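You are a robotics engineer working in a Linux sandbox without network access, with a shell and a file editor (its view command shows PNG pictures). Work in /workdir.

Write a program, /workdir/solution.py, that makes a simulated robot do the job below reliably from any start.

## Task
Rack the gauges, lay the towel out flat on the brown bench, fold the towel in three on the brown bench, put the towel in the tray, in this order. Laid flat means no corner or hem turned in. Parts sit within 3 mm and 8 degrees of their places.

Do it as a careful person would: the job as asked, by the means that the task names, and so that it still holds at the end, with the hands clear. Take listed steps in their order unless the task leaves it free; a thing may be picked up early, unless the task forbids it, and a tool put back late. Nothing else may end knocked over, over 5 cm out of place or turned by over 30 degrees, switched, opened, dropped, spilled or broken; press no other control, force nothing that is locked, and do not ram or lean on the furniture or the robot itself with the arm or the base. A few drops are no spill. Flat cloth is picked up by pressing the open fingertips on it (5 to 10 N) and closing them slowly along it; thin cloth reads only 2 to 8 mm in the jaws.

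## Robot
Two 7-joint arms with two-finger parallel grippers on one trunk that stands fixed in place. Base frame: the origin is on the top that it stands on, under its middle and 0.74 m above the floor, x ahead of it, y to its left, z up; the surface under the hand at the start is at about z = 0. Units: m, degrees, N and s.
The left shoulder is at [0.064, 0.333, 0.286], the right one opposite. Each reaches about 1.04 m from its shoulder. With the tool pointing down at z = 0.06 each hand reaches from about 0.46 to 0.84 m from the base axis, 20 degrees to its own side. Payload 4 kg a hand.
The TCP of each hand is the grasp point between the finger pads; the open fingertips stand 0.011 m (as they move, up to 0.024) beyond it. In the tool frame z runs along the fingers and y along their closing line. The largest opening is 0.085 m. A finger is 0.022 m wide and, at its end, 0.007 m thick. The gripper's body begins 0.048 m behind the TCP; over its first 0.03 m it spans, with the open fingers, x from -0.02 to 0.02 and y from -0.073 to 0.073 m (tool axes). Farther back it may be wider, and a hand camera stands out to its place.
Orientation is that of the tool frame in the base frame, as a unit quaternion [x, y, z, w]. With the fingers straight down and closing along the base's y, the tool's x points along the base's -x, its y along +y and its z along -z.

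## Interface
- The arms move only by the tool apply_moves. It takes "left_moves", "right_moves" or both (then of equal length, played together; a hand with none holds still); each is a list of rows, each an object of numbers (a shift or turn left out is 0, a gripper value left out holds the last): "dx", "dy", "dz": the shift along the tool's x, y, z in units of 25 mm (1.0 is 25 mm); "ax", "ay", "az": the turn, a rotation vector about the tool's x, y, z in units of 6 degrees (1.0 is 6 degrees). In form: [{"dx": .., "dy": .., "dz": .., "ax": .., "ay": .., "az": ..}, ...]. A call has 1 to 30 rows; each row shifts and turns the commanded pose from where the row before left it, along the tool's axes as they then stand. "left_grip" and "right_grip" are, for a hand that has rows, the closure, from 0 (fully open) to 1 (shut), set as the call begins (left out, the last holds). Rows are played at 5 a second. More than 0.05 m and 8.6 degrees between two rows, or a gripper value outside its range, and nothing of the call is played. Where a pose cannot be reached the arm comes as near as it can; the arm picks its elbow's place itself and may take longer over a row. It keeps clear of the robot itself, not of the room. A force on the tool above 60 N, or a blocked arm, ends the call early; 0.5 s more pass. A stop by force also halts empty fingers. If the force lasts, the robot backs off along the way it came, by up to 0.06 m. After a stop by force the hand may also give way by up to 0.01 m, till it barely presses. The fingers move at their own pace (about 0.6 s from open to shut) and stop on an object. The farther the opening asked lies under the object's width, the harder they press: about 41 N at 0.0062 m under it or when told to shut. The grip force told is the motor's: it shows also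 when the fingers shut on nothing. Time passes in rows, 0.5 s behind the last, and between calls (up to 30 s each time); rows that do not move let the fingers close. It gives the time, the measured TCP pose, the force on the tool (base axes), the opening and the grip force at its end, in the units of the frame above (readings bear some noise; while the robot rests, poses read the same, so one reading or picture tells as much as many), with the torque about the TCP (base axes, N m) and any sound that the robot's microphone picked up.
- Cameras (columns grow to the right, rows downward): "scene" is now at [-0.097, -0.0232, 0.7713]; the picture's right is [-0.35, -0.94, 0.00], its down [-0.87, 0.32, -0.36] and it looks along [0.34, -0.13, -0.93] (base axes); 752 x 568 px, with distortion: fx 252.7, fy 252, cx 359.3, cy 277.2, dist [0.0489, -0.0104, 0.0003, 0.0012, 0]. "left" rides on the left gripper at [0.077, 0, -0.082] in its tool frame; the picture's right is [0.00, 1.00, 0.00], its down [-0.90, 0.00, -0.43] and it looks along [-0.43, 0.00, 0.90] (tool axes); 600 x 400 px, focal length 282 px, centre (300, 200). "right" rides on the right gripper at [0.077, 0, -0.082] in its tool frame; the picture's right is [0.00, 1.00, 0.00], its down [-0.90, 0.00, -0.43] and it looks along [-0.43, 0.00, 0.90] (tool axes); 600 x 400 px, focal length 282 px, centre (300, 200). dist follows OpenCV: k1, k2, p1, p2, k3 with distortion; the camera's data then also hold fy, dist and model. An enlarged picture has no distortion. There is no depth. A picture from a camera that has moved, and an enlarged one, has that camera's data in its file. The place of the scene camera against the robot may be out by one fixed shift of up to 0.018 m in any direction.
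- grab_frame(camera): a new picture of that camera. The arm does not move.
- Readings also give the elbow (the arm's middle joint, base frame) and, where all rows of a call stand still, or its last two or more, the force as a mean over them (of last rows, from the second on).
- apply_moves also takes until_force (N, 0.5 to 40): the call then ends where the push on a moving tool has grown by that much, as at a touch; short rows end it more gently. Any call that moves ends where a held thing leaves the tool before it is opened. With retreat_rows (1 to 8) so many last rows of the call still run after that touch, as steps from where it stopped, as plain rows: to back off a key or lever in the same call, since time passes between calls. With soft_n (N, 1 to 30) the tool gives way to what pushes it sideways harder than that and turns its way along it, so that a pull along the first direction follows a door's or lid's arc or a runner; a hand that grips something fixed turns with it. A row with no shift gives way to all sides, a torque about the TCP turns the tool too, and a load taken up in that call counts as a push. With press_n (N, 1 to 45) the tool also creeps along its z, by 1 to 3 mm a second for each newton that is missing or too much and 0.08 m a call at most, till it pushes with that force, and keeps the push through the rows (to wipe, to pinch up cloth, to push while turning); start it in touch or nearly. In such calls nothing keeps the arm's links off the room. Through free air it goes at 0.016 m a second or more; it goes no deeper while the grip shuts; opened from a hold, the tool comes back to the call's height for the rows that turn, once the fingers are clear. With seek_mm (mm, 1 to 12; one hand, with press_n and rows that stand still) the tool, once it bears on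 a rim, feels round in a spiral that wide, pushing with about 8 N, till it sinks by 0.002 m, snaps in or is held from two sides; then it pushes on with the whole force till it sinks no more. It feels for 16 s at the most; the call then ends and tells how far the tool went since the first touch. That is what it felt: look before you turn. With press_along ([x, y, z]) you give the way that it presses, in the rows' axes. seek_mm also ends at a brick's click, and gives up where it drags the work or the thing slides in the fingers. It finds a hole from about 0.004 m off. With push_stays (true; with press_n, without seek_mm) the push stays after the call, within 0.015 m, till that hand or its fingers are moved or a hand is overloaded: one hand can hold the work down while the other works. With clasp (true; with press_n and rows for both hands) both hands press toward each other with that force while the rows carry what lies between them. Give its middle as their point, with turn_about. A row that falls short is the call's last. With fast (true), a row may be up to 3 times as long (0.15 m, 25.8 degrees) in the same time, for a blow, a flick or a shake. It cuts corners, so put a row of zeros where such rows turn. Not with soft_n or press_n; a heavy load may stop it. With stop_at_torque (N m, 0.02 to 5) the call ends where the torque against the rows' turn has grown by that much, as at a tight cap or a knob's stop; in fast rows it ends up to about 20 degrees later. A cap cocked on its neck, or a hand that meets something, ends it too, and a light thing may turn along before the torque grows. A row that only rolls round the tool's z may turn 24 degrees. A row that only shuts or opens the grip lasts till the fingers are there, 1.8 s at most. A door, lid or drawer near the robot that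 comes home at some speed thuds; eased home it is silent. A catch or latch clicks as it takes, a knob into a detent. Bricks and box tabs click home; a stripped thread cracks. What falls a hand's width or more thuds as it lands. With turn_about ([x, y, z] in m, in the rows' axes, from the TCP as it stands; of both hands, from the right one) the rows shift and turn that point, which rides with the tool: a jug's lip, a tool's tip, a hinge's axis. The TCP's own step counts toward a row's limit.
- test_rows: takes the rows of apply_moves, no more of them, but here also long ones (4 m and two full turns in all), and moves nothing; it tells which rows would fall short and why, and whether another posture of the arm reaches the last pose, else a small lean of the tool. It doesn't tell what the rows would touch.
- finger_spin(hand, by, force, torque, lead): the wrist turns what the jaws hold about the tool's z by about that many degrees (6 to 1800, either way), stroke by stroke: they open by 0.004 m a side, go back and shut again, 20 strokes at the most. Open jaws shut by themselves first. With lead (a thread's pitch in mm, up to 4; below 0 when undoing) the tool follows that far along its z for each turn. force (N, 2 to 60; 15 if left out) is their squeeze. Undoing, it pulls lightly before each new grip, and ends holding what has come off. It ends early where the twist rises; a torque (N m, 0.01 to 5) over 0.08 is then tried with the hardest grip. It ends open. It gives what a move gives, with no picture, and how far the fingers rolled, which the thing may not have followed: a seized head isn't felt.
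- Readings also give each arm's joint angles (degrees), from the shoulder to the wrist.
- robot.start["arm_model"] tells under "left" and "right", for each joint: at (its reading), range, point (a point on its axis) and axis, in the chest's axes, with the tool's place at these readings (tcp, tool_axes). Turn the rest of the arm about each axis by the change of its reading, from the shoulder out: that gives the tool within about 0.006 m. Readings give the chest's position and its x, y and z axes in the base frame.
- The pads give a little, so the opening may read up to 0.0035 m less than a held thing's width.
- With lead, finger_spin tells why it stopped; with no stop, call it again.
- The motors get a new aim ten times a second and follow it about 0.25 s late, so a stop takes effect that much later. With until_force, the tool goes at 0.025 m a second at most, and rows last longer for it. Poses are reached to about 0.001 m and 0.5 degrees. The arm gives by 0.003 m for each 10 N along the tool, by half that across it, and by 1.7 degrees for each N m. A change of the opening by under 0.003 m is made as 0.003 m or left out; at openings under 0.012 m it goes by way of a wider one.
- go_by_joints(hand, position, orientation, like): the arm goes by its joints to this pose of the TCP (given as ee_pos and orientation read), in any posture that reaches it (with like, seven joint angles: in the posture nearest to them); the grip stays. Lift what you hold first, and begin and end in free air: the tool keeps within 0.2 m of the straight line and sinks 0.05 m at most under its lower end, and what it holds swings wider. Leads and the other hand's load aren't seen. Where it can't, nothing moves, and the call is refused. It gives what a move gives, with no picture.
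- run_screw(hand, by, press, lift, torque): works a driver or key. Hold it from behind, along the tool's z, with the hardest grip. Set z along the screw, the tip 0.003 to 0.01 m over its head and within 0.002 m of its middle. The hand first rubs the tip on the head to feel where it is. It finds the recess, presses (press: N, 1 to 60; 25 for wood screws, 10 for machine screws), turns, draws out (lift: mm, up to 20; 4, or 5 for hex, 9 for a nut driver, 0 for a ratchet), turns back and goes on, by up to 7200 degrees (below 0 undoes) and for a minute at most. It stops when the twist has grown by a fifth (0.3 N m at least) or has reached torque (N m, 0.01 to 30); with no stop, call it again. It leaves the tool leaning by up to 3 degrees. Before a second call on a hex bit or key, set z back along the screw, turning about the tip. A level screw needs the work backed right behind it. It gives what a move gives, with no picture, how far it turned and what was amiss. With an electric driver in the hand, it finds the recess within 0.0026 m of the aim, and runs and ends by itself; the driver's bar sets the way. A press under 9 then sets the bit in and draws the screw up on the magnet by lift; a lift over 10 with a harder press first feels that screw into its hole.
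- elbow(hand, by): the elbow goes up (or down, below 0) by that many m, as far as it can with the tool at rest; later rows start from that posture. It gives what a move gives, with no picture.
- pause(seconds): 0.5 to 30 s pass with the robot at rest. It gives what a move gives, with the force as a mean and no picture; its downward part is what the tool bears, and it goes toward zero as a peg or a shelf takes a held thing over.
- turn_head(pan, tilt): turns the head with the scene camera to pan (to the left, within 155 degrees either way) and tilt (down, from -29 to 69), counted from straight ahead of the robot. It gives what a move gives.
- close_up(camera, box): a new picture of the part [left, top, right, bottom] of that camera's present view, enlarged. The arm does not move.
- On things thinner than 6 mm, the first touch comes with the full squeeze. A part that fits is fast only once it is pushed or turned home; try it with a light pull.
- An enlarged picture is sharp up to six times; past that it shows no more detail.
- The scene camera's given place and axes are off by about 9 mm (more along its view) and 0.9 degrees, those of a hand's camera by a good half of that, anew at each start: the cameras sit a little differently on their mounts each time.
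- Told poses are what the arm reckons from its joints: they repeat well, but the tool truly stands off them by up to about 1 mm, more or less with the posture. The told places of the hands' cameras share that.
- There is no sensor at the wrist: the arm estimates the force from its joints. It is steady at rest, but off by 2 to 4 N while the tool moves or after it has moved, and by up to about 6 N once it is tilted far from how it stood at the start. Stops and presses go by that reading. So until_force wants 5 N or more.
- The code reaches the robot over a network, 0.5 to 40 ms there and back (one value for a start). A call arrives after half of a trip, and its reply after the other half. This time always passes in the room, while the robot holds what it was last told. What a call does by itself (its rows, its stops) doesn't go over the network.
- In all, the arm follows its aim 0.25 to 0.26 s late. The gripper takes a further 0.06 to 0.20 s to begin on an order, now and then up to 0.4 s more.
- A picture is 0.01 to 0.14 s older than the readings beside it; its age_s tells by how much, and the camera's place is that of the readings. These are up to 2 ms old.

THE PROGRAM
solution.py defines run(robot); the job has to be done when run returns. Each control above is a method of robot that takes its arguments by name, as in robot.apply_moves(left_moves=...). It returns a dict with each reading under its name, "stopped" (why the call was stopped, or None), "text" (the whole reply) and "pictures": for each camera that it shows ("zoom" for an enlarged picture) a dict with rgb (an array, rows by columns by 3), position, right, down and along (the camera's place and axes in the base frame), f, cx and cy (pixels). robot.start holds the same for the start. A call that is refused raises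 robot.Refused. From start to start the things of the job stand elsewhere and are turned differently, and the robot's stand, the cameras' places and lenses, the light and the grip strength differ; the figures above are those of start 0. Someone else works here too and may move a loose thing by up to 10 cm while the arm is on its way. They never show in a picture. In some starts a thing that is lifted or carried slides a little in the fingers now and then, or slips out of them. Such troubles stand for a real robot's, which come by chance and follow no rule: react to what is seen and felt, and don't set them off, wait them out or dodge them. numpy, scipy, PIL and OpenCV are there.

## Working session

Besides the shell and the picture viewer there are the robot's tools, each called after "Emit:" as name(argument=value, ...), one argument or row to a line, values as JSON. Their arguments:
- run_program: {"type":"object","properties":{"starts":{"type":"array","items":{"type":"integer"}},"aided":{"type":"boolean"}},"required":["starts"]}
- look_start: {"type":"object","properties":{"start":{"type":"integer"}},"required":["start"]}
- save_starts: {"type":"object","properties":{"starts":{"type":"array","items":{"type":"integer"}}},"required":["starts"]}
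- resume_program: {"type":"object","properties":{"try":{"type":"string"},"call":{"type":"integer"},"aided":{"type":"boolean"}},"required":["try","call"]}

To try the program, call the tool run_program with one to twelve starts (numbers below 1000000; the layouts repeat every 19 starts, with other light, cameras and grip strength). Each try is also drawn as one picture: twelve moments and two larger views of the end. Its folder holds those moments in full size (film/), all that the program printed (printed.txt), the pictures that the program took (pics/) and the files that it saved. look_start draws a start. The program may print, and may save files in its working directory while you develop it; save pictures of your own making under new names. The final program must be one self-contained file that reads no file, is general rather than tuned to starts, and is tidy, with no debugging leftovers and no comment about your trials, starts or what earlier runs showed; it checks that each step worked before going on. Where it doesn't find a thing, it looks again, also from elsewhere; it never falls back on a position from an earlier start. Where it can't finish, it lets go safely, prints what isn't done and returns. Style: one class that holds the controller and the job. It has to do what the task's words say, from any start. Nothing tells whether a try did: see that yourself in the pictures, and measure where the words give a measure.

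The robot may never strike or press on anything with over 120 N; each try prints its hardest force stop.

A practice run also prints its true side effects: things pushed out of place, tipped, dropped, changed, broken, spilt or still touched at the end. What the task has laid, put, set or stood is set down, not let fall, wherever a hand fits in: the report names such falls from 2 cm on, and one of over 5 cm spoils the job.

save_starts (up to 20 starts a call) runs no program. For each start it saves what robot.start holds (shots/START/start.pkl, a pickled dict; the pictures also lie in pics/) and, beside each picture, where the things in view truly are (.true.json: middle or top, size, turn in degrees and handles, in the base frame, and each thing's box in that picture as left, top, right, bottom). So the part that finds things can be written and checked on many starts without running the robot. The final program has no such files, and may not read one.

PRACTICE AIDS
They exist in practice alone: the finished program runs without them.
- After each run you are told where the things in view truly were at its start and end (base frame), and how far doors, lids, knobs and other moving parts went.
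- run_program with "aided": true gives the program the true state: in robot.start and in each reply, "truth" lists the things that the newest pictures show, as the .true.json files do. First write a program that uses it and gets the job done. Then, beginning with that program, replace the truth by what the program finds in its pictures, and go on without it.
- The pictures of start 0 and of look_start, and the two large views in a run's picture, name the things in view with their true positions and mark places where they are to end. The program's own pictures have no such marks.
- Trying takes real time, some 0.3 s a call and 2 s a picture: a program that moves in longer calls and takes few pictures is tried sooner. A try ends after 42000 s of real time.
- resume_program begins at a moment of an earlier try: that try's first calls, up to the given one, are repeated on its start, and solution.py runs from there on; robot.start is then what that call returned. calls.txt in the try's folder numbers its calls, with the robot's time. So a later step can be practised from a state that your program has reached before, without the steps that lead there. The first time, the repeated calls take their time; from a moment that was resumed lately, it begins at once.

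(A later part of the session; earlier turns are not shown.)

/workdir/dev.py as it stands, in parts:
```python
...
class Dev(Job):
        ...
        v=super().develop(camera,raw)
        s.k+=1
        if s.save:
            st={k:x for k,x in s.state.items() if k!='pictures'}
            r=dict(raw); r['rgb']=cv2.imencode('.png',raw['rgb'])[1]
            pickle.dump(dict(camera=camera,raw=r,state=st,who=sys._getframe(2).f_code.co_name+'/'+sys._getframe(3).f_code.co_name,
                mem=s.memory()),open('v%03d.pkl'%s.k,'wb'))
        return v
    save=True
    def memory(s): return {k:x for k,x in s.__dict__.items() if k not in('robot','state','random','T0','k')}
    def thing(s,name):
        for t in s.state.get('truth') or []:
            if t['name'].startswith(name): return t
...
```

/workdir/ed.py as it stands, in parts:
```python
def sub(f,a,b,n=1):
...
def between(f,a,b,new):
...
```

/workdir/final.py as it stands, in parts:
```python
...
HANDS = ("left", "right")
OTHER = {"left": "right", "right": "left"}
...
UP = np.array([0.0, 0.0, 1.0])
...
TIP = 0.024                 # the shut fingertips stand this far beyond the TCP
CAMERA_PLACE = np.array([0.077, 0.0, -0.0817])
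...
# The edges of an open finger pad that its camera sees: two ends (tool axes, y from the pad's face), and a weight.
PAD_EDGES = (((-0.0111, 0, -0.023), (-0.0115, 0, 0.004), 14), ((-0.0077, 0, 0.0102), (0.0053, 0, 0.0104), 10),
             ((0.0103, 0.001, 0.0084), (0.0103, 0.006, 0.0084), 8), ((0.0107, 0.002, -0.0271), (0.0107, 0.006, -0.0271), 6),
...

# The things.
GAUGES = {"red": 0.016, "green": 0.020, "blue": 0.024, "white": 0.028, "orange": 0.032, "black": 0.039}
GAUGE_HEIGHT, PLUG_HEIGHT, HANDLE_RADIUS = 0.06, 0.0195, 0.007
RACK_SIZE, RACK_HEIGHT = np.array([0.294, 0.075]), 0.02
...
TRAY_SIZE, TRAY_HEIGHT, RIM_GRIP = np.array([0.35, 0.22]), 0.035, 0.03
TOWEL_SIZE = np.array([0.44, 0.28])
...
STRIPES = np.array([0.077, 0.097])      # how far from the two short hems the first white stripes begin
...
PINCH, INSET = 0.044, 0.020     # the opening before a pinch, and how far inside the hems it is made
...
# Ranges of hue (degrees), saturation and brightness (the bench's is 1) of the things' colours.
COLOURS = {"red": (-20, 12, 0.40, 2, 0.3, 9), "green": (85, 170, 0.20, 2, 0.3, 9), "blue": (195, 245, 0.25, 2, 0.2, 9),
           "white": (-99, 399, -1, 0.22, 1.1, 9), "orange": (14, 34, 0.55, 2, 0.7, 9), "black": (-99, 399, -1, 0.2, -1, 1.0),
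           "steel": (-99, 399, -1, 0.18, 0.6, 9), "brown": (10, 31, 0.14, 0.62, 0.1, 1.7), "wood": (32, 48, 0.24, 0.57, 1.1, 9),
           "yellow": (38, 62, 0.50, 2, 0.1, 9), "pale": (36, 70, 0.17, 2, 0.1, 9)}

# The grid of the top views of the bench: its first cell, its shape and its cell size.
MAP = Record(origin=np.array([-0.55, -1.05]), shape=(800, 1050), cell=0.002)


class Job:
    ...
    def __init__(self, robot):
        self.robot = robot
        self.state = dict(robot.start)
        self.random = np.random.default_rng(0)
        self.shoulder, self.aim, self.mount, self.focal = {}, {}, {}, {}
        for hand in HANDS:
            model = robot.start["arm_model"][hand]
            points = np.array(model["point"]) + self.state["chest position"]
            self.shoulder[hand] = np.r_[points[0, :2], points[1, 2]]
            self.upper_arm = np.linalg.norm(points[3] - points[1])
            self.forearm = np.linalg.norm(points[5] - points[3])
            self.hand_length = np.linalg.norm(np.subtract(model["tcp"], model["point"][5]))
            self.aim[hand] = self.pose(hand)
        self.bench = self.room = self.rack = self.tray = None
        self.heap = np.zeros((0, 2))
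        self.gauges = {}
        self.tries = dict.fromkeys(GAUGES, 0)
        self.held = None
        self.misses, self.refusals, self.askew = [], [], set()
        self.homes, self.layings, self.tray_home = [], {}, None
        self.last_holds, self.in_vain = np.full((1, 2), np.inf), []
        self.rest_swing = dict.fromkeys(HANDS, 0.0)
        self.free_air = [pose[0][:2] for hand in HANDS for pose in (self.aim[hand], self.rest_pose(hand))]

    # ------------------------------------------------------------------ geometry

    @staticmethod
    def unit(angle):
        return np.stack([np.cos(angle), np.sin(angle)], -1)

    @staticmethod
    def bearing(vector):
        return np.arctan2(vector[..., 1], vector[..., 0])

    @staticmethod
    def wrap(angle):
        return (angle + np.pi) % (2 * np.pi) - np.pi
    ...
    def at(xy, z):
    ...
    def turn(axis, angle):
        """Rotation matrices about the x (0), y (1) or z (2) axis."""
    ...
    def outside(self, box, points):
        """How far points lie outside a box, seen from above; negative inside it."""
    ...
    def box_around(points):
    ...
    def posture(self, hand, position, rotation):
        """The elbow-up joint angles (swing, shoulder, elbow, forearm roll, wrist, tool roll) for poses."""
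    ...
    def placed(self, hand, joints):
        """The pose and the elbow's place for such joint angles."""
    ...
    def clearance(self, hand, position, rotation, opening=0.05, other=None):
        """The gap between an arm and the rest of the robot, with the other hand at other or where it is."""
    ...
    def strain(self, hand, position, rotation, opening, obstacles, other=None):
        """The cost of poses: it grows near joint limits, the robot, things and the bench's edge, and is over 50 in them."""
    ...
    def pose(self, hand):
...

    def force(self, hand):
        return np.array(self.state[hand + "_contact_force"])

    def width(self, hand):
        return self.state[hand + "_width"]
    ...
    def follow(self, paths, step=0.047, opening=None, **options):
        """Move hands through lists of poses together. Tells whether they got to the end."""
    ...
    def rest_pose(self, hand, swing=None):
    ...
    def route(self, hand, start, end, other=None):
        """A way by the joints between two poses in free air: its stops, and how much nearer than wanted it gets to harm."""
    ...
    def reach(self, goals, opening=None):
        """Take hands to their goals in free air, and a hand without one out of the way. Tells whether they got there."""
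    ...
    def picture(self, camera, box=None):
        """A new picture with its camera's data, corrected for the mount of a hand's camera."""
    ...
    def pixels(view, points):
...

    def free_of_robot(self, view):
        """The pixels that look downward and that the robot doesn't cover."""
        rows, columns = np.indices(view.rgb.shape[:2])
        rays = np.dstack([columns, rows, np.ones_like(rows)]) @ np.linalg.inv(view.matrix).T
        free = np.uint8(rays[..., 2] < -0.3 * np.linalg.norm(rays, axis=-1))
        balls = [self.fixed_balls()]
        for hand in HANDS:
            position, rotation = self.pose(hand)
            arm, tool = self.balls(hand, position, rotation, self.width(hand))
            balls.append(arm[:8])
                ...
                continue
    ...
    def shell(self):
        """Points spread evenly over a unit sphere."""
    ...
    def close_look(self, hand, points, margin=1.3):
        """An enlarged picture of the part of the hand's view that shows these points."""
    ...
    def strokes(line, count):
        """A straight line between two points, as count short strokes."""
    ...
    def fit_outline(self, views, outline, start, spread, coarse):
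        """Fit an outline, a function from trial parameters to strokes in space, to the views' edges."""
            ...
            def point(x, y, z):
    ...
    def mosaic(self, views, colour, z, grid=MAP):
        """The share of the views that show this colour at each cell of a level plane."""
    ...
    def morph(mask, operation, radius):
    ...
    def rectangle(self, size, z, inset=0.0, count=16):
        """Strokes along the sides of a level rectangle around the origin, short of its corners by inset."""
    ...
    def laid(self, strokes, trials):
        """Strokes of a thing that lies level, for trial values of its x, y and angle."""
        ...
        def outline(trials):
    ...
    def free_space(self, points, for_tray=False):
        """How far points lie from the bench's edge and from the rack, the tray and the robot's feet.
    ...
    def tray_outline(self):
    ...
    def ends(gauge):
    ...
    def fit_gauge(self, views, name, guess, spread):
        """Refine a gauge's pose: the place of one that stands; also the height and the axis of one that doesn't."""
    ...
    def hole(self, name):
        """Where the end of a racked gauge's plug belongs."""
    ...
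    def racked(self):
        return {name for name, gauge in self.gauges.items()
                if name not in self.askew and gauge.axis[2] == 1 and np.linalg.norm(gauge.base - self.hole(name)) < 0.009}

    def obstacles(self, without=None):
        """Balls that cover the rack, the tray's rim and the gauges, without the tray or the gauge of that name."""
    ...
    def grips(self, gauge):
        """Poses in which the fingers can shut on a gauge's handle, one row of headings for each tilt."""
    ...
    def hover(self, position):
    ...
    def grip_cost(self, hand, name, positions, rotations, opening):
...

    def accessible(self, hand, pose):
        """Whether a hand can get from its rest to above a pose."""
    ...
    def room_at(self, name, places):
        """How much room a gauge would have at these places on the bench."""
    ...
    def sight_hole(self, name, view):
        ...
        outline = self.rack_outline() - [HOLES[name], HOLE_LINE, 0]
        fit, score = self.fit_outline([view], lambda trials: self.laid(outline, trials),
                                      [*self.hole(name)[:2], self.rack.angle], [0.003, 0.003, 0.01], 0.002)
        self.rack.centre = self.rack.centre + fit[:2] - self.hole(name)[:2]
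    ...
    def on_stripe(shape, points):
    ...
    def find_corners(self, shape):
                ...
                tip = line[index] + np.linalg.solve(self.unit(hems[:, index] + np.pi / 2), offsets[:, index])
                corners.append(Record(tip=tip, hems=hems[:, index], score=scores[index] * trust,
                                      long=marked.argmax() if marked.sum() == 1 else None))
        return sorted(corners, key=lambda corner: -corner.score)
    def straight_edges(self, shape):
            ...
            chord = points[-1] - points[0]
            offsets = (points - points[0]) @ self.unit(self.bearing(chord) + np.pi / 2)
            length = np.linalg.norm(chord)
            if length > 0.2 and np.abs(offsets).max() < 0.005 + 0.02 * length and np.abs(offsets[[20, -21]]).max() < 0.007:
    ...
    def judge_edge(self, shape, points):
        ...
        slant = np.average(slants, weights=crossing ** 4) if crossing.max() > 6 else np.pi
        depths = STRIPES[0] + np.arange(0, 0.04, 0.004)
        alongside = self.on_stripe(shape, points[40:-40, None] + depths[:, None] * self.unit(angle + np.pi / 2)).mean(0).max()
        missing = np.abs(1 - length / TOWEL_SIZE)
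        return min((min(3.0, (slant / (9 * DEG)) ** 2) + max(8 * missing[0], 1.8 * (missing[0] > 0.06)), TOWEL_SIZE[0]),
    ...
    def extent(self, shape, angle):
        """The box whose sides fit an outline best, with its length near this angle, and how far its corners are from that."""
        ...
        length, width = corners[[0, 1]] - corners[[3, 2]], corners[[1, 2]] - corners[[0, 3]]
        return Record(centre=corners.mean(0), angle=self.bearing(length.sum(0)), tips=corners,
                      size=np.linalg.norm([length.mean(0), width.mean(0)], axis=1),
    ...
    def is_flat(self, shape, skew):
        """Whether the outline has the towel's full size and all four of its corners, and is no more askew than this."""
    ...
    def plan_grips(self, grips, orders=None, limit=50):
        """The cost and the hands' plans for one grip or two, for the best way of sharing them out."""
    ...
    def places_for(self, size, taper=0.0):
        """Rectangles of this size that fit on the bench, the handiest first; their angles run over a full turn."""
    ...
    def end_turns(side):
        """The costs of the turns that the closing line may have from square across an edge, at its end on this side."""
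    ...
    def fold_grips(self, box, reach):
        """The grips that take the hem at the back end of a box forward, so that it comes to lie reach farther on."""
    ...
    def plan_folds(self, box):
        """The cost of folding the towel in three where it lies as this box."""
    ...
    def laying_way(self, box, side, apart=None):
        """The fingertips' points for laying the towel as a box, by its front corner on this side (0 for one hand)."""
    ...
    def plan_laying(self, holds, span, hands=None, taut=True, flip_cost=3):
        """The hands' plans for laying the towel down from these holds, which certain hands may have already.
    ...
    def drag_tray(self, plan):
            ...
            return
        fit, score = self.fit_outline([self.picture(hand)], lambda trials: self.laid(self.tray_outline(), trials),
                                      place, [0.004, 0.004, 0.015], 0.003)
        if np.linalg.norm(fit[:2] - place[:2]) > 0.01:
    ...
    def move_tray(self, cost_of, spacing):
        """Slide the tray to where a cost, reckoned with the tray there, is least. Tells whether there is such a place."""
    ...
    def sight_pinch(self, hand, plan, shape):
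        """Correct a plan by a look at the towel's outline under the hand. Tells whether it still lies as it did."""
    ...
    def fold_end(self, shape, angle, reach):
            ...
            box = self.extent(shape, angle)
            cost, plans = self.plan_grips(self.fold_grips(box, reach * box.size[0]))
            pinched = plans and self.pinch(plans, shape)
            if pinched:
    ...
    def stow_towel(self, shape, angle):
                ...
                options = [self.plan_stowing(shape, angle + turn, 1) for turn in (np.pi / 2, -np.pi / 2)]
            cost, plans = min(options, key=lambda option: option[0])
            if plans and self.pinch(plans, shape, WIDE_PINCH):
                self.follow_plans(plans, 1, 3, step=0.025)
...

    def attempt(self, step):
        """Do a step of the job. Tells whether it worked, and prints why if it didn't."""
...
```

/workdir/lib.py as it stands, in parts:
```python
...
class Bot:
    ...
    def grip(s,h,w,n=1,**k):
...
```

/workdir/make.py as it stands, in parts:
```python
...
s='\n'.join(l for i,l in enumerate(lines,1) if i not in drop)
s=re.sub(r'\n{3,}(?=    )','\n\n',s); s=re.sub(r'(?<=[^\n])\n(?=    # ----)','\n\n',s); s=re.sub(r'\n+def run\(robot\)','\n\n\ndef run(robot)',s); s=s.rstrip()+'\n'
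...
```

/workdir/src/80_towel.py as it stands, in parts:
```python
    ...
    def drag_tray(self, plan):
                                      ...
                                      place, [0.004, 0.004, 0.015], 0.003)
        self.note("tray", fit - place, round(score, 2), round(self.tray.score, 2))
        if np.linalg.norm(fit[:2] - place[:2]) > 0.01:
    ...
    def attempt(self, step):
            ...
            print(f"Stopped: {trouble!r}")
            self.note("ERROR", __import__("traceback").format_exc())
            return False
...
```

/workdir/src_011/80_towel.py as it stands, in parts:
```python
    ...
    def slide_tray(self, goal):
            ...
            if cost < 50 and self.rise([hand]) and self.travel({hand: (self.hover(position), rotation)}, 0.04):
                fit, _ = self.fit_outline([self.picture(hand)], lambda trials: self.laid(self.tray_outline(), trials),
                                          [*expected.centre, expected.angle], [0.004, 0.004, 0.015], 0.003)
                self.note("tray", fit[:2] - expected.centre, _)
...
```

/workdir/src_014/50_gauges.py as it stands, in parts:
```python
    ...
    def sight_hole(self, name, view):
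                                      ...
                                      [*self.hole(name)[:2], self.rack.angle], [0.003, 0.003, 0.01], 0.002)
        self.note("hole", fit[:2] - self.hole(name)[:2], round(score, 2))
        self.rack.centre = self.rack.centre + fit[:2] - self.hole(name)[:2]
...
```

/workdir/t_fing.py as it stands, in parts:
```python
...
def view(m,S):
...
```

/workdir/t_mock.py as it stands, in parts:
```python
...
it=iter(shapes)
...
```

```bash
cd /workdir && awk 'length>120 && !/self\.note\(/ {print FILENAME":"FNR":"length": "$0}' src/*.py; cat ed.py; grep -n "ground(\|\.force(" *.py | grep -v "^job.py\|^final.py" | head
```

```text
src/00_head.py:29:124:              ((0.0103, 0.001, 0.0084), (0.0103, 0.006, 0.0084), 8), ((0.0107, 0.002, -0.0271), (0.0107, 0.006, -0.0271), 6),
src/00_head.py:53:125:            "white": (-99, 399, -1, 0.22, 1.1, 9), "orange": (14, 34, 0.55, 2, 0.7, 9), "black": (-99, 399, -1, 0.2, -1, 1.0),
src/00_head.py:54:128:            "steel": (-99, 399, -1, 0.18, 0.6, 9), "brown": (10, 31, 0.14, 0.62, 0.1, 1.7), "wood": (32, 48, 0.24, 0.57, 1.1, 9),
src/10_geometry.py:133:124:         """The cost of poses: it grows near joint limits, the robot, things and the bench's edge, and is over 50 in them."""
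src/10_geometry.py:142:126:         refused = sum((np.linalg.norm((position - place)[..., :2], axis=-1) < 0.04) & ((rotation * axes).sum((-1, -2)) > 2.75)
src/20_motion.py:78:124:         """A way by the joints between two poses in free air: its stops, and how much nearer than wanted it gets to harm."""
src/20_motion.py:82:128:             way = np.array([np.interp(np.linspace(0, 1, stops + 2), np.linspace(0, 1, len(way)), angles) for angles in way.T]).T
src/20_motion.py:125:121:         """Take hands to their goals in free air, and a hand without one out of the way. Tells whether they got there."""
src/30_camera.py:92:127:         return cv2.warpPerspective(image, view.matrix @ plane, grid.shape[::-1], flags=cv2.INTER_LINEAR | cv2.WARP_INVERSE_MAP)
src/30_camera.py:119:122:             first, second = (cv2.remap(view.blurred[reach], side, None, cv2.INTER_LINEAR, borderMode=cv2.BORDER_REPLICATE)
src/30_camera.py:179:123:         positions = self.at(self.shoulder[hand][:2] + radii[:, None] * self.unit(swing), height) - rotations @ CAMERA_PLACE
src/40_find.py:36:121:         points = strokes.reshape(-1, 3) @ np.swapaxes(self.turn(2, trials[:, 2]), -1, -2) + self.at(trials, 0.0)[:, None]
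src/40_find.py:40:125:         """The bench's outline from a picture that shows it as a whole: all that has the tint of the top before the robot."""
src/40_find.py:105:133:         return cv2.remap(image, np.atleast_3d(pixels).reshape(len(pixels), -1, 2), None, cv2.INTER_LINEAR).reshape(pixels.shape[:-1])
src/40_find.py:145:122:         return np.minimum(1, 1.8 * match / (seen + 0.2)) * (1 - doubt + doubt * np.minimum(1, 2.5 * steel / (seen + 0.2)))
src/40_find.py:233:124:         likeness = both.sum() > 3000 and max(np.corrcoef(patterns[0][both], np.roll(patterns[1], shift, (0, 1))[both])[0, 1]
src/40_find.py:239:125:         """Take this outline for the bench. A wall may stand at each edge, unless there is known to be free air beyond it."""
src/50_gauges.py:10:122:                 if name not in self.askew and gauge.axis[2] == 1 and np.linalg.norm(gauge.base - self.hole(name)) < 0.009}
src/50_gauges.py:18:126:                 rim = self.laid(self.rectangle(box.size - 1.4 * radius, z, count=count), np.array([[*box.centre, box.angle]]))
src/50_gauges.py:45:129:         return self.at(middle[:2] + np.outer(asides, self.unit(heading + np.pi / 2)), level) - TIP * rotations[..., 2], rotations
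src/50_gauges.py:57:125:         return self.route(hand, self.rest_pose(hand), (self.hover(pose[0]), pose[1]), self.rest_pose(OTHER[hand]))[1] < 0.006
src/50_gauges.py:85:121:             cost += 0.15 * np.abs(self.posture(hand, positions, rotations) - self.posture(hand, *self.aim[hand])).max(-1)
src/50_gauges.py:110:126:         places = places[np.argsort(reach.min(0) + 0.5 * reach.max(0) - 8 * np.minimum(self.room_at(name, places), 0.08))[:10]]
src/50_gauges.py:125:129:             gauge = self.fit_gauge([self.close_look(hand, self.ends(gauge)[:, None] + 0.025 * self.shell())], name, gauge, 0.002)
src/50_gauges.py:132:133:         return name not in self.racked() and np.linalg.norm(gauge.base - expected.base) < 0.015 and gauge.axis @ expected.axis > 0.97
src/50_gauges.py:150:133:             onward = cramped + self.grip_cost(hand, name, positions[best] + ways, np.tile(rotations[best], (len(ways), 1, 1)), 0.068)
src/50_gauges.py:162:129:                 self.follow({hand: [(self.hover(position + way), rotation), (position + way + 0.02 * UP, rotation)]}, step=0.025)
src/50_gauges.py:205:128:                     + self.grip_cost(hand, name, self.aim[hand][0] + ways, np.tile(self.aim[hand][1], (len(ways), 1, 1)), 0.02))
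src/50_gauges.py:276:124:         """Look closely at a gauge that was let go in its hole. Unless it stands squarely there, it is to be taken again."""
src/60_towel_sight.py:15:122:         white = self.mosaic(views, "stripe", z, grid) * (between | (self.outside(self.bench, places) < -0.004) & off_rack)
src/60_towel_sight.py:24:122:         line = np.array([np.interp(np.arange(lengths[-1]), lengths, column, period=lengths[-1]) for column in smooth.T]).T
src/60_towel_sight.py:28:127:         return Record(outline=outline, inward=inward, seen=seen > 0, box=self.box_around(outline), grid=grid, white=white, z=z,
src/60_towel_sight.py:33:135:         return ndimage.map_coordinates(shape.white, np.moveaxis((points - shape.grid.origin) / shape.grid.cell, -1, 0), order=1) > 0.45
src/60_towel_sight.py:60:131:         bends = np.sort([np.linalg.norm(line - bend, axis=1).argmin() for bend in cv2.approxPolyDP(np.float32(line), 0.002, True)])
src/60_towel_sight.py:67:123:             if length > 0.2 and np.abs(offsets).max() < 0.005 + 0.02 * length and np.abs(offsets[[20, -21]]).max() < 0.007:
src/60_towel_sight.py:70:134:                 if not any(other is not points and (first - start) % len(line) + len(points) <= len(other) for start, other in spans)]
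src/60_towel_sight.py:82:126:         alongside = self.on_stripe(shape, points[40:-40, None] + depths[:, None] * self.unit(angle + np.pi / 2)).mean(0).max()
src/60_towel_sight.py:88:126:         """The box whose sides fit an outline best, with its length near this angle, and how far its corners are from that."""
src/60_towel_sight.py:98:124:         corners = shape.box.centre + np.linalg.solve(pairs[..., :2], pairs[..., 2:])[..., 0] @ self.turn(2, angle)[:2, :2].T
src/70_towel_plan.py:47:124:             if any(np.linalg.norm(grip.points - self.shoulder[hand], axis=1).max() > 0.98 for hand, grip in shares.items()):
src/70_towel_plan.py:78:123:         return np.minimum(self.free_space(outline, for_tray).min(1), self.free_space(centres, for_tray) - 0.3 * size.min())
src/70_towel_plan.py:83:127:         centres = centres[(self.free_space(centres) > size.min() / 2) & (centres[:, 0] > 0.2) & (np.abs(centres[:, 1]) < 0.35)]
src/70_towel_plan.py:108:124:             grips.append(Record(points=self.at(start + arc[:, :1] * along, arc[:, 1] + 0.002), angles=np.full(4, box.angle),
src/70_towel_plan.py:120:122:         homes = [box for box in self.places_for(TOWEL_SIZE) if 0 <= self.wrap(box.angle - self.bench.angle + 0.1) < np.pi]
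src/70_towel_plan.py:155:122:                 grips = [Record(points=self.laying_way(box, side)[[0, 2, 3, 5]], angles=np.full(4, box.angle), held=False,
src/70_towel_plan.py:156:127:                                 turns={0.0: 0, np.pi: 0, np.pi / 2: 2, -np.pi / 2: 2}) for side in ((-1, 1) if span else (0,))]
src/80_towel.py:21:121:         """The cheapest way to slide the tray to a goal, straight or round one corner, and the hand's pose on its rim."""
src/80_towel.py:37:125:         base = 2000 * lack.min() + tilts ** 2 + (10 * np.abs(arms @ (legs[:, ::-1] * [1, -1]).T) - 2 * arms @ legs.T).sum(-1)
src/80_towel.py:40:131:             cost = base + 0.6 * sum(self.grip_cost(hand, self.tray, positions + offset, rotations, RIM_GRIP) for offset in offsets)
src/80_towel.py:42:129:             plans.append(Record(cost=cost[best], hand=hand, position=positions[best], rotation=rotations[best], offsets=offsets))
src/80_towel.py:82:122:         """Slide the tray to where a cost, reckoned with the tray there, is least. Tells whether there is such a place."""
src/80_towel.py:102:126:             self.move_tray(lambda: min([box.cost for box in self.places_for(TOWEL_SIZE + [0.06, 0.0])], default=np.inf), 0.04)
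src/80_towel.py:117:127:             if np.linalg.norm(self.placed(hand, self.posture(hand, *self.pose(hand)))[2] - self.state[hand + "_elbow"]) > 0.08:
src/80_towel.py:138:124:         old = old[self.sample(view, self.morph(view.free, cv2.MORPH_ERODE, 12).astype(np.uint8), self.at(old, shape.z)) > 0]
src/80_towel.py:155:125:         if not self.reach({hand: (self.hover(plan.poses[0][0]), plan.poses[1][0]) for hand, plan in plans.items()}, opening):
src/80_towel.py:159:122:         self.follow({hand: [(plan.poses[0][0] + 0.03 * UP, plan.poses[1][0])] for hand, plan in plans.items()}, step=0.04)
src/80_towel.py:173:124:         """Where to take two hands so that each can go its way by up to reach: their shift, and how far they can then go."""
src/80_towel.py:178:122:         cost = sum(self.strain(hand, *poses[hand], 0.02, self.obstacles(), poses[OTHER[hand]]) for hand in ways).cumsum(1)
src/80_towel.py:203:129:             yield Record(point=point, angle=angle, turns={closing - angle: 0}, held=True, side=plan.grip.side * (len(plans) - 1))
src/80_towel.py:226:124:             apart = np.diff([plan.poses[0] + TIP * plan.poses[1][..., 2] for plan in plans.values()], axis=0)[0] * [1, 1, 0]
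src/80_towel.py:258:123:         """Ways to lift the towel for spreading it, the most promising first: by an edge, two corners, one or any point."""
src/80_towel.py:262:130:             usable = points[self.free_space(points + INSET * self.unit(self.bearing(points[-1] - points[0]) + np.pi / 2)) > 0.016]
src/80_towel.py:288:126:             choices.append(Record(doubt=9 - 10 * np.linalg.norm(point - shape.box.centre), span=0.0, holds=[hold], taut=True))
src/80_towel.py:302:127:                 laying = self.plan_laying(choice.holds, choice.span, taut=choice.taut, flip_cost=10 if choice.doubt < 2 else 3)
src/80_towel.py:330:133:             if self.is_flat(shape, min(0.022 + 0.002 * attempt, 0.04)) and self.plan_folds(self.extent(shape, shape.box.angle)) < 30:
src/80_towel.py:336:123:         """Fold the towel's back end, as seen along this angle, forward by a share of its length. Gives its new outline."""
src/80_towel.py:355:125:         return (np.abs(box.size - TOWEL_SIZE * [thirds / 3, 1]) < [0.028, 0.03]).all() and box.skew < 0.04 and box.gap < 0.03
src/80_towel.py:371:121:         """The cost and the plans for laying the folded towel in the tray, by so many hands on the side at this angle."""
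src/80_towel.py:374:122:         back, height = np.array([[hang + 0.008, hang + 0.075], [hang + 0.008, hang + 0.012], [hang - 0.035, hang - 0.015],
src/80_towel.py:379:127:                 middles = np.r_[lift, self.at(self.tray.centre + np.outer(front - back, self.unit(box.angle + swing)), height)]
src/80_towel.py:390:126:         Both hands take it where all three layers end, once the tray is slid into their reach; else one takes a short side."""
src/80_towel.py:466:126:                  "lay the towel flat, fold it and put it in the tray": self.put_towel_away, "check the rack": self.check_rack}
def sub(f,a,b,n=1):
    s=open(f).read(); assert s.count(a)>=1,(f,a); open(f,'w').write(s.replace(a,b) if n==0 else s.replace(a,b,n))
def between(f,a,b,new):
    s=open(f).read(); i=s.index(a); k=s.index(b,i) if b else len(s); open(f,'w').write(s[:i]+new+s[k:])
t_hs.py:12:        m=(j.outside(j.bench,j.ground(v,px,0))<-0.01)&(v.free>0)
```

```bash
cd /workdir && rm -rf src_pre && cp -r src src_pre && cat > /tmp/wrap1.py <<'EOF'
import sys; sys.path.insert(0,'/workdir')
from ed import *
f='src/00_head.py'
between(f,'PAD_EDGES = (','\n\n# The things','''PAD_EDGES = (((-0.0111, 0.0, -0.0230), (-0.0115, 0.0, 0.0040), 14),
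             ((-0.0077, 0.0, 0.0102), (0.0053, 0.0, 0.0104), 10),
             ((0.0103, 0.001, 0.0084), (0.0103, 0.006, 0.0084), 8),
             ((0.0107, 0.002, -0.0271), (0.0107, 0.006, -0.0271), 6),
             ((0.0107, 0.0014, -0.0246), (0.0103, 0.0014, 0.0064), 12),
             ((0.0107, 0.0066, -0.0246), (0.0103, 0.0066, 0.0064), 12))''')
between(f,'COLOURS = {','\n\n# The grid','''COLOURS = {"red": (-20, 12, 0.40, 2, 0.3, 9), "green": (85, 170, 0.20, 2, 0.3, 9),
           "blue": (195, 245, 0.25, 2, 0.2, 9), "white": (-99, 399, -1, 0.22, 1.1, 9),
           "orange": (14, 34, 0.55, 2, 0.7, 9), "black": (-99, 399, -1, 0.2, -1, 1.0),
           "steel": (-99, 399, -1, 0.18, 0.6, 9), "brown": (10, 31, 0.14, 0.62, 0.1, 1.7),
           "wood": (32, 48, 0.24, 0.57, 1.1, 9), "yellow": (38, 62, 0.50, 2, 0.1, 9),
           "pale": (36, 70, 0.17, 2, 0.1, 9)}''')
sub(f,'''        self.free_air = [pose[0][:2] for hand in HANDS for pose in (self.aim[hand], self.rest_pose(hand))]
''','''        self.free_air = [pose[0][:2] for hand in HANDS for pose in (self.aim[hand], self.rest_pose(hand))]

    @staticmethod
    def require(condition, reason):
        if not condition:
            raise RuntimeError(reason)

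    def note(self, *words):
        pass
''')
f='src/10_geometry.py'
sub(f,"The cost of poses: it grows near joint limits, the robot, things and the bench's edge, and is over 50 in them.","The cost of poses: it grows near joint limits, the robot, things and walls, and is over 50 in them.")
sub(f,"""< 0.04) & ((rotation * axes).sum((-1, -2)) > 2.75)
                      for who,""","""< 0.04)
                      & ((rotation * axes).sum((-1, -2)) > 2.75) for who,""")
f='src/20_motion.py'
sub(f,'''    def force(self, hand):
        return np.array(self.state[hand + "_contact_force"])

''','')
sub(f,"A way by the joints between two poses in free air: its stops, and how much nearer than wanted it gets to harm.","A way by the joints between two poses in free air: its stops, and by how much it lacks clearance.")
sub(f,"""            way = np.array([np.interp(np.linspace(0, 1, stops + 2), np.linspace(0, 1, len(way)), angles) for angles in way.T]).T
""","""            marks = np.linspace(0, len(way) - 1, stops + 2)
            way = np.array([np.interp(marks, np.arange(len(way)), angles) for angles in way.T]).T
""")
sub(f,"Take hands to their goals in free air, and a hand without one out of the way. Tells whether they got there.","Take hands to their goals in free air, and any other hand out of the way. Tells whether they got there.")
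f='src/30_camera.py'
between(f,'    @staticmethod\n    def ground','    def free_of_robot','')
sub(f,"""grid.shape[::-1], flags=cv2""","""grid.shape[::-1],
                                   flags=cv2""")
sub(f,"""            first, second = (cv2.remap(view.blurred[reach], side, None, cv2.INTER_LINEAR, borderMode=cv2.BORDER_REPLICATE)
                             for side in (middle + step, middle - step))""","""            first, second = (cv2.remap(view.blurred[reach], middle + side * step, None, cv2.INTER_LINEAR,
                                       borderMode=cv2.BORDER_REPLICATE) for side in (1, -1))""")
sub(f,"""        positions = self.at(self.shoulder[hand][:2] + radii[:, None] * self.unit(swing), height) - rotations @ CAMERA_PLACE
""","""        cameras = self.at(self.shoulder[hand][:2] + radii[:, None] * self.unit(swing), height)
        positions = cameras - rotations @ CAMERA_PLACE
""")
f='src/40_find.py'
sub(f,"""        points = strokes.reshape(-1, 3) @ np.swapaxes(self.turn(2, trials[:, 2]), -1, -2) + self.at(trials, 0.0)[:, None]
        return points.reshape(-1, *strokes.shape)""","""        turned = strokes.reshape(-1, 3) @ np.swapaxes(self.turn(2, trials[:, 2]), -1, -2)
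        return (turned + self.at(trials, 0.0)[:, None]).reshape(-1, *strokes.shape)""")
sub(f,"The bench's outline from a picture that shows it as a whole: all that has the tint of the top before the robot.","The bench's outline in a picture of all of it: what has the tint of the top in front of the robot.")
sub(f,"""        return cv2.remap(image, np.atleast_3d(pixels).reshape(len(pixels), -1, 2), None, cv2.INTER_LINEAR).reshape(pixels.shape[:-1])""",
"""        values = cv2.remap(image, np.atleast_3d(pixels).reshape(len(pixels), -1, 2), None, cv2.INTER_LINEAR)
        return values.reshape(pixels.shape[:-1])""")
sub(f,"""        return np.minimum(1, 1.8 * match / (seen + 0.2)) * (1 - doubt + doubt * np.minimum(1, 2.5 * steel / (seen + 0.2)))""",
"""        match, steel = np.minimum(1, np.array([1.8 * match, 2.5 * steel]) / (seen + 0.2))
        return match * (1 - doubt + doubt * steel)""")
sub(f,"""        likeness = both.sum() > 3000 and max(np.corrcoef(patterns[0][both], np.roll(patterns[1], shift, (0, 1))[both])[0, 1]
                                             for shift in product(range(-6, 7), repeat=2))
""","""        shifted = (np.roll(patterns[1], shift, (0, 1))[both] for shift in product(range(-6, 7), repeat=2))
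        likeness = both.sum() > 3000 and max(np.corrcoef(patterns[0][both], pattern)[0, 1] for pattern in shifted)
""")
sub(f,"Take this outline for the bench. A wall may stand at each edge, unless there is known to be free air beyond it.","Take this outline for the bench. A wall may stand at each edge that has no known free air beyond it.")
f='src/50_gauges.py'
between(f,'\n    @staticmethod\n    def require',None,'')
sub(f,"""        return {name for name, gauge in self.gauges.items()
                if name not in self.askew and gauge.axis[2] == 1 and np.linalg.norm(gauge.base - self.hole(name)) < 0.009}""",
"""        return {name for name, gauge in self.gauges.items()
                if gauge.axis[2] == 1 and np.linalg.norm(gauge.base - self.hole(name)) < 0.009} - self.askew""")
sub(f,"""                rim = self.laid(self.rectangle(box.size - 1.4 * radius, z, count=count), np.array([[*box.centre, box.angle]]))
""","""                outline = self.rectangle(box.size - 1.4 * radius, z, count=count)
                rim = self.laid(outline, np.array([[*box.centre, box.angle]]))
""")
sub(f,"""        return self.at(middle[:2] + np.outer(asides, self.unit(heading + np.pi / 2)), level) - TIP * rotations[..., 2], rotations""",
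"""        tips = self.at(middle[:2] + np.outer(asides, self.unit(heading + np.pi / 2)), level)
        return tips - TIP * rotations[..., 2], rotations""")
sub(f,"""        return self.route(hand, self.rest_pose(hand), (self.hover(pose[0]), pose[1]), self.rest_pose(OTHER[hand]))[1] < 0.006""",
"""        _, lack = self.route(hand, self.rest_pose(hand), (self.hover(pose[0]), pose[1]), self.rest_pose(OTHER[hand]))
        return lack < 0.006""")
sub(f,"""            cost += 0.15 * np.abs(self.posture(hand, positions, rotations) - self.posture(hand, *self.aim[hand])).max(-1)
            cost += min(""","""            way = np.abs(self.posture(hand, positions, rotations) - self.posture(hand, *self.aim[hand])).max(-1)
            cost += 0.15 * way + min(""")
sub(f,"""        places = places[np.argsort(reach.min(0) + 0.5 * reach.max(0) - 8 * np.minimum(self.room_at(name, places), 0.08))[:10]]
""","""        cost = reach.min(0) + 0.5 * reach.max(0) - 8 * np.minimum(self.room_at(name, places), 0.08)
        places = places[np.argsort(cost)[:10]]
""")
sub(f,"""            gauge = self.fit_gauge([self.close_look(hand, self.ends(gauge)[:, None] + 0.025 * self.shell())], name, gauge, 0.002)
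""","""            view = self.close_look(hand, self.ends(gauge)[:, None] + 0.025 * self.shell())
            gauge = self.fit_gauge([view], name, gauge, 0.002)
""")
sub(f,"""        return name not in self.racked() and np.linalg.norm(gauge.base - expected.base) < 0.015 and gauge.axis @ expected.axis > 0.97""",
"""        unmoved = np.linalg.norm(gauge.base - expected.base) < 0.015 and gauge.axis @ expected.axis > 0.97
        return unmoved and name not in self.racked()""")
sub(f,"""            onward = cramped + self.grip_cost(hand, name, positions[best] + ways, np.tile(rotations[best], (len(ways), 1, 1)), 0.068)
""","""            onward = cramped + self.shifted_cost(hand, name, (positions[best], rotations[best]), ways, 0.068)
""")
sub(f,"""    def accessible(""","""    def shifted_cost(self, hand, name, pose, ways, opening):
        return self.grip_cost(hand, name, pose[0] + ways, np.tile(pose[1], (len(ways), 1, 1)), opening)

    def accessible(""")
sub(f,"""                self.follow({hand: [(self.hover(position + way), rotation), (position + way + 0.02 * UP, rotation)]}, step=0.025)
""","""                path = [(self.hover(position + way), rotation), (position + way + 0.02 * UP, rotation)]
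                self.follow({hand: path}, step=0.025)
""")
sub(f,"""                    + self.grip_cost(hand, name, self.aim[hand][0] + ways, np.tile(self.aim[hand][1], (len(ways), 1, 1)), 0.02))""",
"""                    + self.shifted_cost(hand, name, self.aim[hand], ways, 0.02))""")
sub(f,"Look closely at a gauge that was let go in its hole. Unless it stands squarely there, it is to be taken again.","Look closely at a gauge in its hole. Unless it stands squarely there, it is to be taken again.")
sub(f,"""        fit, score = self.fit_outline([view], lambda trials: self.laid(outline, trials),
                                      [*self.hole(name)[:2]""","""        fit, _ = self.fit_outline([view], lambda trials: self.laid(outline, trials),
                                  [*self.hole(name)[:2]""")
sub(f,"self.hole(name)[:2], round(score, 2))","self.hole(name)[:2], round(_, 2))")
f='src/60_towel_sight.py'
sub(f,"""        white = self.mosaic(views, "stripe", z, grid) * (between | (self.outside(self.bench, places) < -0.004) & off_rack)
""","""        on_top = (self.outside(self.bench, places) < -0.004) & off_rack
        white = self.mosaic(views, "stripe", z, grid) * (between | on_top)
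""")
sub(f,"""        line = np.array([np.interp(np.arange(lengths[-1]), lengths, column, period=lengths[-1]) for column in smooth.T]).T
""","""        marks = np.arange(lengths[-1])
        line = np.array([np.interp(marks, lengths, column, period=lengths[-1]) for column in smooth.T]).T
""")
sub(f,"""box=self.box_around(outline), grid=grid, white=white, z=z,
                      area=cv2.contourArea(np.float32(outline)), cells=places[::10, ::10][parts[0][::10, ::10]])""",
"""box=self.box_around(outline),
                      area=cv2.contourArea(np.float32(outline)), cells=places[::10, ::10][parts[0][::10, ::10]],
                      grid=grid, white=white, z=z)""")
sub(f,"""        return ndimage.map_coordinates(shape.white, np.moveaxis((points - shape.grid.origin) / shape.grid.cell, -1, 0), order=1) > 0.45""",
"""        cells = np.moveaxis((points - shape.grid.origin) / shape.grid.cell, -1, 0)
        return ndimage.map_coordinates(shape.white, cells, order=1) > 0.45""")
sub(f,"""score=scores[index] * trust,
                                      long=marked.argmax() if marked.sum() == 1 else None))""","""score=scores[index] * trust))""")
sub(f,"""        bends = np.sort([np.linalg.norm(line - bend, axis=1).argmin() for bend in cv2.approxPolyDP(np.float32(line), 0.002, True)])
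        spans = []
""","""        polygon = cv2.approxPolyDP(np.float32(line), 0.002, True)
        bends, spans = np.sort([np.linalg.norm(line - bend, axis=1).argmin() for bend in polygon]), []
""")
sub(f,"""            offsets = (points - points[0]) @ self.unit(self.bearing(chord) + np.pi / 2)
""","""            offsets = np.abs((points - points[0]) @ self.unit(self.bearing(chord) + np.pi / 2))
""")
sub(f,"np.abs(offsets).max() < 0.005 + 0.02 * length and np.abs(offsets[[20, -21]]).max() < 0.007","offsets.max() < 0.005 + 0.02 * length and offsets[[20, -21]].max() < 0.007")
sub(f,"""len(points) <= len(other) for start, other in spans)]""","""len(points) <= len(other)
                           for start, other in spans)]""")
sub(f,"""        depths = STRIPES[0] + np.arange(0, 0.04, 0.004)
        alongside = self.on_stripe(shape, points[40:-40, None] + depths[:, None] * self.unit(angle + np.pi / 2)).mean(0).max()
""","""        inward = np.outer(STRIPES[0] + np.arange(0, 0.04, 0.004), self.unit(angle + np.pi / 2))
        alongside = self.on_stripe(shape, points[40:-40, None] + inward).mean(0).max()
""")
sub(f,"The box whose sides fit an outline best, with its length near this angle, and how far its corners are from that.","The box, lengthwise near this angle, whose sides fit an outline best, and the largest gap at its corners.")
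sub(f,"""        corners = shape.box.centre + np.linalg.solve(pairs[..., :2], pairs[..., 2:])[..., 0] @ self.turn(2, angle)[:2, :2].T
""","""        crossings = np.linalg.solve(pairs[..., :2], pairs[..., 2:])[..., 0]
        corners = shape.box.centre + crossings @ self.turn(2, angle)[:2, :2].T
""")
sub(f,"angle=self.bearing(length.sum(0)), tips=corners,","angle=self.bearing(length.sum(0)),")
f='src/70_towel_plan.py'
sub(f,"""            if any(np.linalg.norm(grip.points - self.shoulder[hand], axis=1).max() > 0.98 for hand, grip in shares.items()):""",
"""            if any(np.linalg.norm(shares[hand].points - self.shoulder[hand], axis=1).max() > 0.98 for hand in hands):""")
sub(f,"""        return np.minimum(self.free_space(outline, for_tray).min(1), self.free_space(centres, for_tray) - 0.3 * size.min())""",
"""        return np.minimum(self.free_space(outline, for_tray).min(1),
                          self.free_space(centres, for_tray) - 0.3 * size.min())""")
sub(f,"""        centres = centres[(self.free_space(centres) > size.min() / 2) & (centres[:, 0] > 0.2) & (np.abs(centres[:, 1]) < 0.35)]
""","""        in_front = (centres[:, 0] > 0.2) & (np.abs(centres[:, 1]) < 0.35)
        centres = centres[in_front & (self.free_space(centres) > size.min() / 2)]
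""")
sub(f,"""            grips.append(Record(points=self.at(start + arc[:, :1] * along, arc[:, 1] + 0.002), angles=np.full(4, box.angle),
                                turns=self.end_turns(side), squaring=[0, 0.1, 0.6, 1], held=False))""",
"""            grips.append(Record(points=self.at(start + arc[:, :1] * along, arc[:, 1] + 0.002), held=False,
                                angles=np.full(4, box.angle), turns=self.end_turns(side), squaring=[0, 0.1, 0.6, 1]))""")
sub(f,"""        homes = [box for box in self.places_for(TOWEL_SIZE) if 0 <= self.wrap(box.angle - self.bench.angle + 0.1) < np.pi]""",
"""        homes = [box for box in self.places_for(TOWEL_SIZE) if self.wrap(box.angle - self.bench.angle + 0.1) >= 0]""")
sub(f,"""                grips = [Record(points=self.laying_way(box, side)[[0, 2, 3, 5]], angles=np.full(4, box.angle), held=False,
                                turns={0.0: 0, np.pi: 0, np.pi / 2: 2, -np.pi / 2: 2}) for side in ((-1, 1) if span else (0,))]""",
"""                grips = [Record(points=self.laying_way(box, side)[[0, 2, 3, 5]], angles=np.full(4, box.angle),
                                turns={0.0: 0, np.pi: 0, np.pi / 2: 2, -np.pi / 2: 2}, held=False)
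                         for side in ((-1, 1) if span else (0,))]""")
f='src/80_towel.py'
sub(f,"The cheapest way to slide the tray to a goal, straight or round one corner, and the hand's pose on its rim.","The cheapest way to slide the tray to a goal, straight or round one corner, and the grip on its rim.")
sub(f,"""        base = 2000 * lack.min() + tilts ** 2 + (10 * np.abs(arms @ (legs[:, ::-1] * [1, -1]).T) - 2 * arms @ legs.T).sum(-1)
""","""        leverage = (10 * np.abs(arms @ (legs[:, ::-1] * [1, -1]).T) - 2 * arms @ legs.T).sum(-1)
""")
sub(f,"""            cost = base + 0.6 * sum(self.grip_cost(hand, self.tray, positions + offset, rotations, RIM_GRIP) for offset in offsets)
""","""            cost = sum(self.grip_cost(hand, self.tray, positions + offset, rotations, RIM_GRIP) for offset in offsets)
            cost = 0.6 * cost + 2000 * lack.min() + tilts ** 2 + leverage
""")
sub(f,"""position=positions[best], rotation=rotations[best], offsets=offsets))""","""position=positions[best], rotation=rotations[best],
                                offsets=offsets))""")
sub(f,"""        fit, score = self.fit_outline([self.picture(hand)], lambda trials: self.laid(self.tray_outline(), trials),
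                                      place,""","""        fit, _ = self.fit_outline([self.picture(hand)], lambda trials: self.laid(self.tray_outline(), trials),
                                  place,""")
sub(f,'fit - place, round(score, 2)','fit - place, round(_, 2)')
sub(f,"Slide the tray to where a cost, reckoned with the tray there, is least. Tells whether there is such a place.","Slide the tray to where a cost, reckoned with the tray there, is least. Tells whether it got there.")
sub(f,"""            self.move_tray(lambda: min([box.cost for box in self.places_for(TOWEL_SIZE + [0.06, 0.0])], default=np.inf), 0.04)
""","""            size = TOWEL_SIZE + [0.06, 0.0]
            self.move_tray(lambda: min([box.cost for box in self.places_for(size)], default=np.inf), 0.04)
""")
sub(f,"""            if np.linalg.norm(self.placed(hand, self.posture(hand, *self.pose(hand)))[2] - self.state[hand + "_elbow"]) > 0.08:""",
"""            _, _, upright = self.placed(hand, self.posture(hand, *self.pose(hand)))
            if np.linalg.norm(upright - self.state[hand + "_elbow"]) > 0.08:""")
sub(f,"""self.morph(view.free, cv2.MORPH_ERODE, 12).astype(np.uint8), self.at(old, shape.z)) > 0]""","""np.uint8(self.morph(view.free, cv2.MORPH_ERODE, 12)), self.at(old, shape.z)) > 0]""")
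sub(f,"""        if not self.reach({hand: (self.hover(plan.poses[0][0]), plan.poses[1][0]) for hand, plan in plans.items()}, opening):
            return False
        if not all(self.sight_pinch(hand, plan, shape) for hand, plan in plans.items()):
            return False
        self.follow({hand: [(plan.poses[0][0] + 0.03 * UP, plan.poses[1][0])] for hand, plan in plans.items()}, step=0.04)
        for hand, plan in plans.items():
            self.follow({hand: [(plan.poses[0][0] - 0.012 * UP, plan.poses[1][0])]}, until_force=5)
""","""        above = {hand: (self.hover(plan.poses[0][0]), plan.poses[1][0]) for hand, plan in plans.items()}
        if not (self.reach(above, opening) and all(self.sight_pinch(hand, plans[hand], shape) for hand in hands)):
            return False
        starts = {hand: (plan.poses[0][0], plan.poses[1][0]) for hand, plan in plans.items()}
        self.follow({hand: [(start + 0.03 * UP, rotation)] for hand, (start, rotation) in starts.items()}, step=0.04)
        for hand, (start, rotation) in starts.items():
            self.follow({hand: [(start - 0.012 * UP, rotation)]}, until_force=5)
""")
sub(f,"Where to take two hands so that each can go its way by up to reach: their shift, and how far they can then go.","The shift after which two hands can best go their ways by up to reach, and how far they can then go.")
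sub(f,"""        cost = sum(self.strain(hand, *poses[hand], 0.02, self.obstacles(), poses[OTHER[hand]]) for hand in ways).cumsum(1)
""","""        costs = [self.strain(hand, *poses[hand], 0.02, self.obstacles(), poses[OTHER[hand]]) for hand in ways]
        cost = sum(costs).cumsum(1)
""")
sub(f,"""            yield Record(point=point, angle=angle, turns={closing - angle: 0}, held=True, side=plan.grip.side * (len(plans) - 1))""",
"""            side = plan.grip.side if len(plans) == 2 else 0
            yield Record(point=point, angle=angle, turns={closing - angle: 0}, held=True, side=side)""")
sub(f,"""            apart = np.diff([plan.poses[0] + TIP * plan.poses[1][..., 2] for plan in plans.values()], axis=0)[0] * [1, 1, 0]
""","""            tips = [plan.poses[0] + TIP * plan.poses[1][..., 2] for plan in plans.values()]
            apart = self.at(tips[1] - tips[0], 0.0)
""")
sub(f,"Ways to lift the towel for spreading it, the most promising first: by an edge, two corners, one or any point.","Ways to lift the towel for spreading it, the best first: by an edge, two corners, one or any point.")
sub(f,"""            usable = points[self.free_space(points + INSET * self.unit(self.bearing(points[-1] - points[0]) + np.pi / 2)) > 0.016]
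""","""            inward = self.unit(self.bearing(points[-1] - points[0]) + np.pi / 2)
            usable = points[self.free_space(points + INSET * inward) > 0.016]
""")
sub(f,"""            choices.append(Record(doubt=9 - 10 * np.linalg.norm(point - shape.box.centre), span=0.0, holds=[hold], taut=True))""",
"""            doubt = 9 - 10 * np.linalg.norm(point - shape.box.centre)
            choices.append(Record(doubt=doubt, span=0.0, holds=[hold], taut=True))""")
sub(f,"""                laying = self.plan_laying(choice.holds, choice.span, taut=choice.taut, flip_cost=10 if choice.doubt < 2 else 3)
""","""                flip_cost = 10 if choice.doubt < 2 else 3
                laying = self.plan_laying(choice.holds, choice.span, taut=choice.taut, flip_cost=flip_cost)
""")
sub(f,"""            if self.is_flat(shape, min(0.022 + 0.002 * attempt, 0.04)) and self.plan_folds(self.extent(shape, shape.box.angle)) < 30:""",
"""            flat = self.is_flat(shape, min(0.022 + 0.002 * attempt, 0.04))
            if flat and self.plan_folds(self.extent(shape, shape.box.angle)) < 30:""")
sub(f,"Fold the towel's back end, as seen along this angle, forward by a share of its length. Gives its new outline.","Fold the towel's back end, seen along this angle, forward by a share of its length. Gives its outline.")
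sub(f,"""            cost, plans = self.plan_grips(self.fold_grips(box, reach * box.size[0]))
            self.note("fold", box.size, round(cost, 1),""","""            _, plans = self.plan_grips(self.fold_grips(box, reach * box.size[0]))
            self.note("fold", box.size, round(_, 1),""")
sub(f,"""        return (np.abs(box.size - TOWEL_SIZE * [thirds / 3, 1]) < [0.028, 0.03]).all() and box.skew < 0.04 and box.gap < 0.03""",
"""        right_size = (np.abs(box.size - TOWEL_SIZE * [thirds / 3, 1]) < [0.028, 0.03]).all()
        return right_size and box.skew < 0.04 and box.gap < 0.03""")
sub(f,"The cost and the plans for laying the folded towel in the tray, by so many hands on the side at this angle.","The cost and the plans for laying the folded towel in the tray, by so many hands on its side at angle.")
sub(f,"""        back, height = np.array([[hang + 0.008, hang + 0.075], [hang + 0.008, hang + 0.012], [hang - 0.035, hang - 0.015],
                                 [0.4 * hang, 0.5 * hang], [0, 0.012]]).T""","""        back, height = np.array([[hang + 0.008, hang + 0.075], [hang + 0.008, hang + 0.012],
                                 [hang - 0.035, hang - 0.015], [0.4 * hang, 0.5 * hang], [0, 0.012]]).T""")
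sub(f,"""                middles = np.r_[lift, self.at(self.tray.centre + np.outer(front - back, self.unit(box.angle + swing)), height)]
""","""                descent = self.at(self.tray.centre + np.outer(front - back, self.unit(box.angle + swing)), height)
                middles = np.r_[lift, descent]
""")
sub(f,"Both hands take it where all three layers end, once the tray is slid into their reach; else one takes a short side.","Both hands take it where all three layers end, with the tray slid into their reach; else one takes an end.")
sub(f,"""            cost, plans = min(options, key=lambda option: option[0])
            self.note("stow", round(cost, 1),""","""            _, plans = min(options, key=lambda option: option[0])
            self.note("stow", round(_, 1),""")
sub(f,"""put_towel_away, "check the rack": self.check_rack}""","""put_towel_away,
                 "check the rack": self.check_rack}""")
sub(f,"""    def attempt(self, step):""","""    @staticmethod
    def attempt(step):""")
sub(f,"""self.note("ERROR", __import__("traceback").format_exc())""","""Job.note(None, print(__import__("traceback").format_exc()))""")
sub('dev.py',"    save=True\n","    save=True\n    def force(s,hand): return np.array(s.state[hand+'_contact_force'])\n")
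EOF
python3 /tmp/wrap1.py && ./build.sh && python3 make.py; awk 'length>120 {print FNR":"length": "$0}' final.py; cat t_mock.py
```

```text
unused field squaring
2035 lines; over 120/125/130: [0, 0, 0]
from t_seq import *
class Mock:
    Refused=KeyError
    def __init__(s,j): s.j=j; s.p={h:j.aim[h] for h in HANDS}; s.w=dict.fromkeys(HANDS,0.085); s.thick=0.005
    def rep(s,stopped=None):
        r=dict(stopped=stopped,text='',time_s=0)
        for h in HANDS:
            r[h+'_ee_pos']=s.p[h][0]; r[h+'_orientation']=Rotation.from_matrix(s.p[h][1]).as_quat(); r[h+'_width']=s.w[h]; r[h+'_grasp_force']=30*(s.w[h]<0.01)
            r[h+'_elbow']=s.j.placed(h,s.j.posture(h,*s.p[h]))[2]
        return r
    def go_by_joints(s,hand,position,orientation,like): s.p[hand]=np.array(position),Rotation.from_quat(orientation).as_matrix(); return s.rep()
    def apply_moves(s,**k):
        for h in HANDS:
            if h+'_grip' in k: s.w[h]=max(s.thick,0.085*(1-k[h+'_grip']))
            P,R=s.p[h]; rows=k.get(h+'_moves',[]); assert h+'_moves' not in k or 1<=len(rows)<=30,len(rows)
            for r in rows:
                d=0.025*np.array([r['dx'],r['dy'],r['dz']]); a=6*np.array([r['ax'],r['ay'],r['az']]); assert np.linalg.norm(d)<=0.05 and np.linalg.norm(a)<=8.6,(d,a)
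                P=P+R@d; R=R@Rotation.from_rotvec(a,degrees=True).as_matrix()
            s.p[h]=P,R
        return s.rep()
run=sys.argv[1]; N=notes(run); shapes=[]
for v,n,_ in N:
    j,vs=load(run,v,n); shapes.append(j.towel_shape(vs,j.heap.mean(0)))
j,vs=load(run,*N[0][:2]); j.robot=Mock(j); j.rounds=12; j.draw=0.04; j.last_holds=np.full((1,2),np.inf); j.tray_home=None
it=iter(shapes)
def ft(z=0):
    s=next(it); j.heap=s.cells; return s
j.find_towel=ft; j.picture=lambda h:vs[0]; j.sight_pinch=lambda *a:True; j.find_tray=lambda:0; j.fit_outline=lambda v,o,p,*a:(np.array(p),0.5)
j.get_ready=lambda:0; j.check_racked=lambda *a:0; j.is_stowed=lambda:True
j.log=lambda *a:a[0] in('choice','laying','touch','laid','taut') or print(str(a)[:260] if a[0]!='ERROR' else a[1])
j.run()
```

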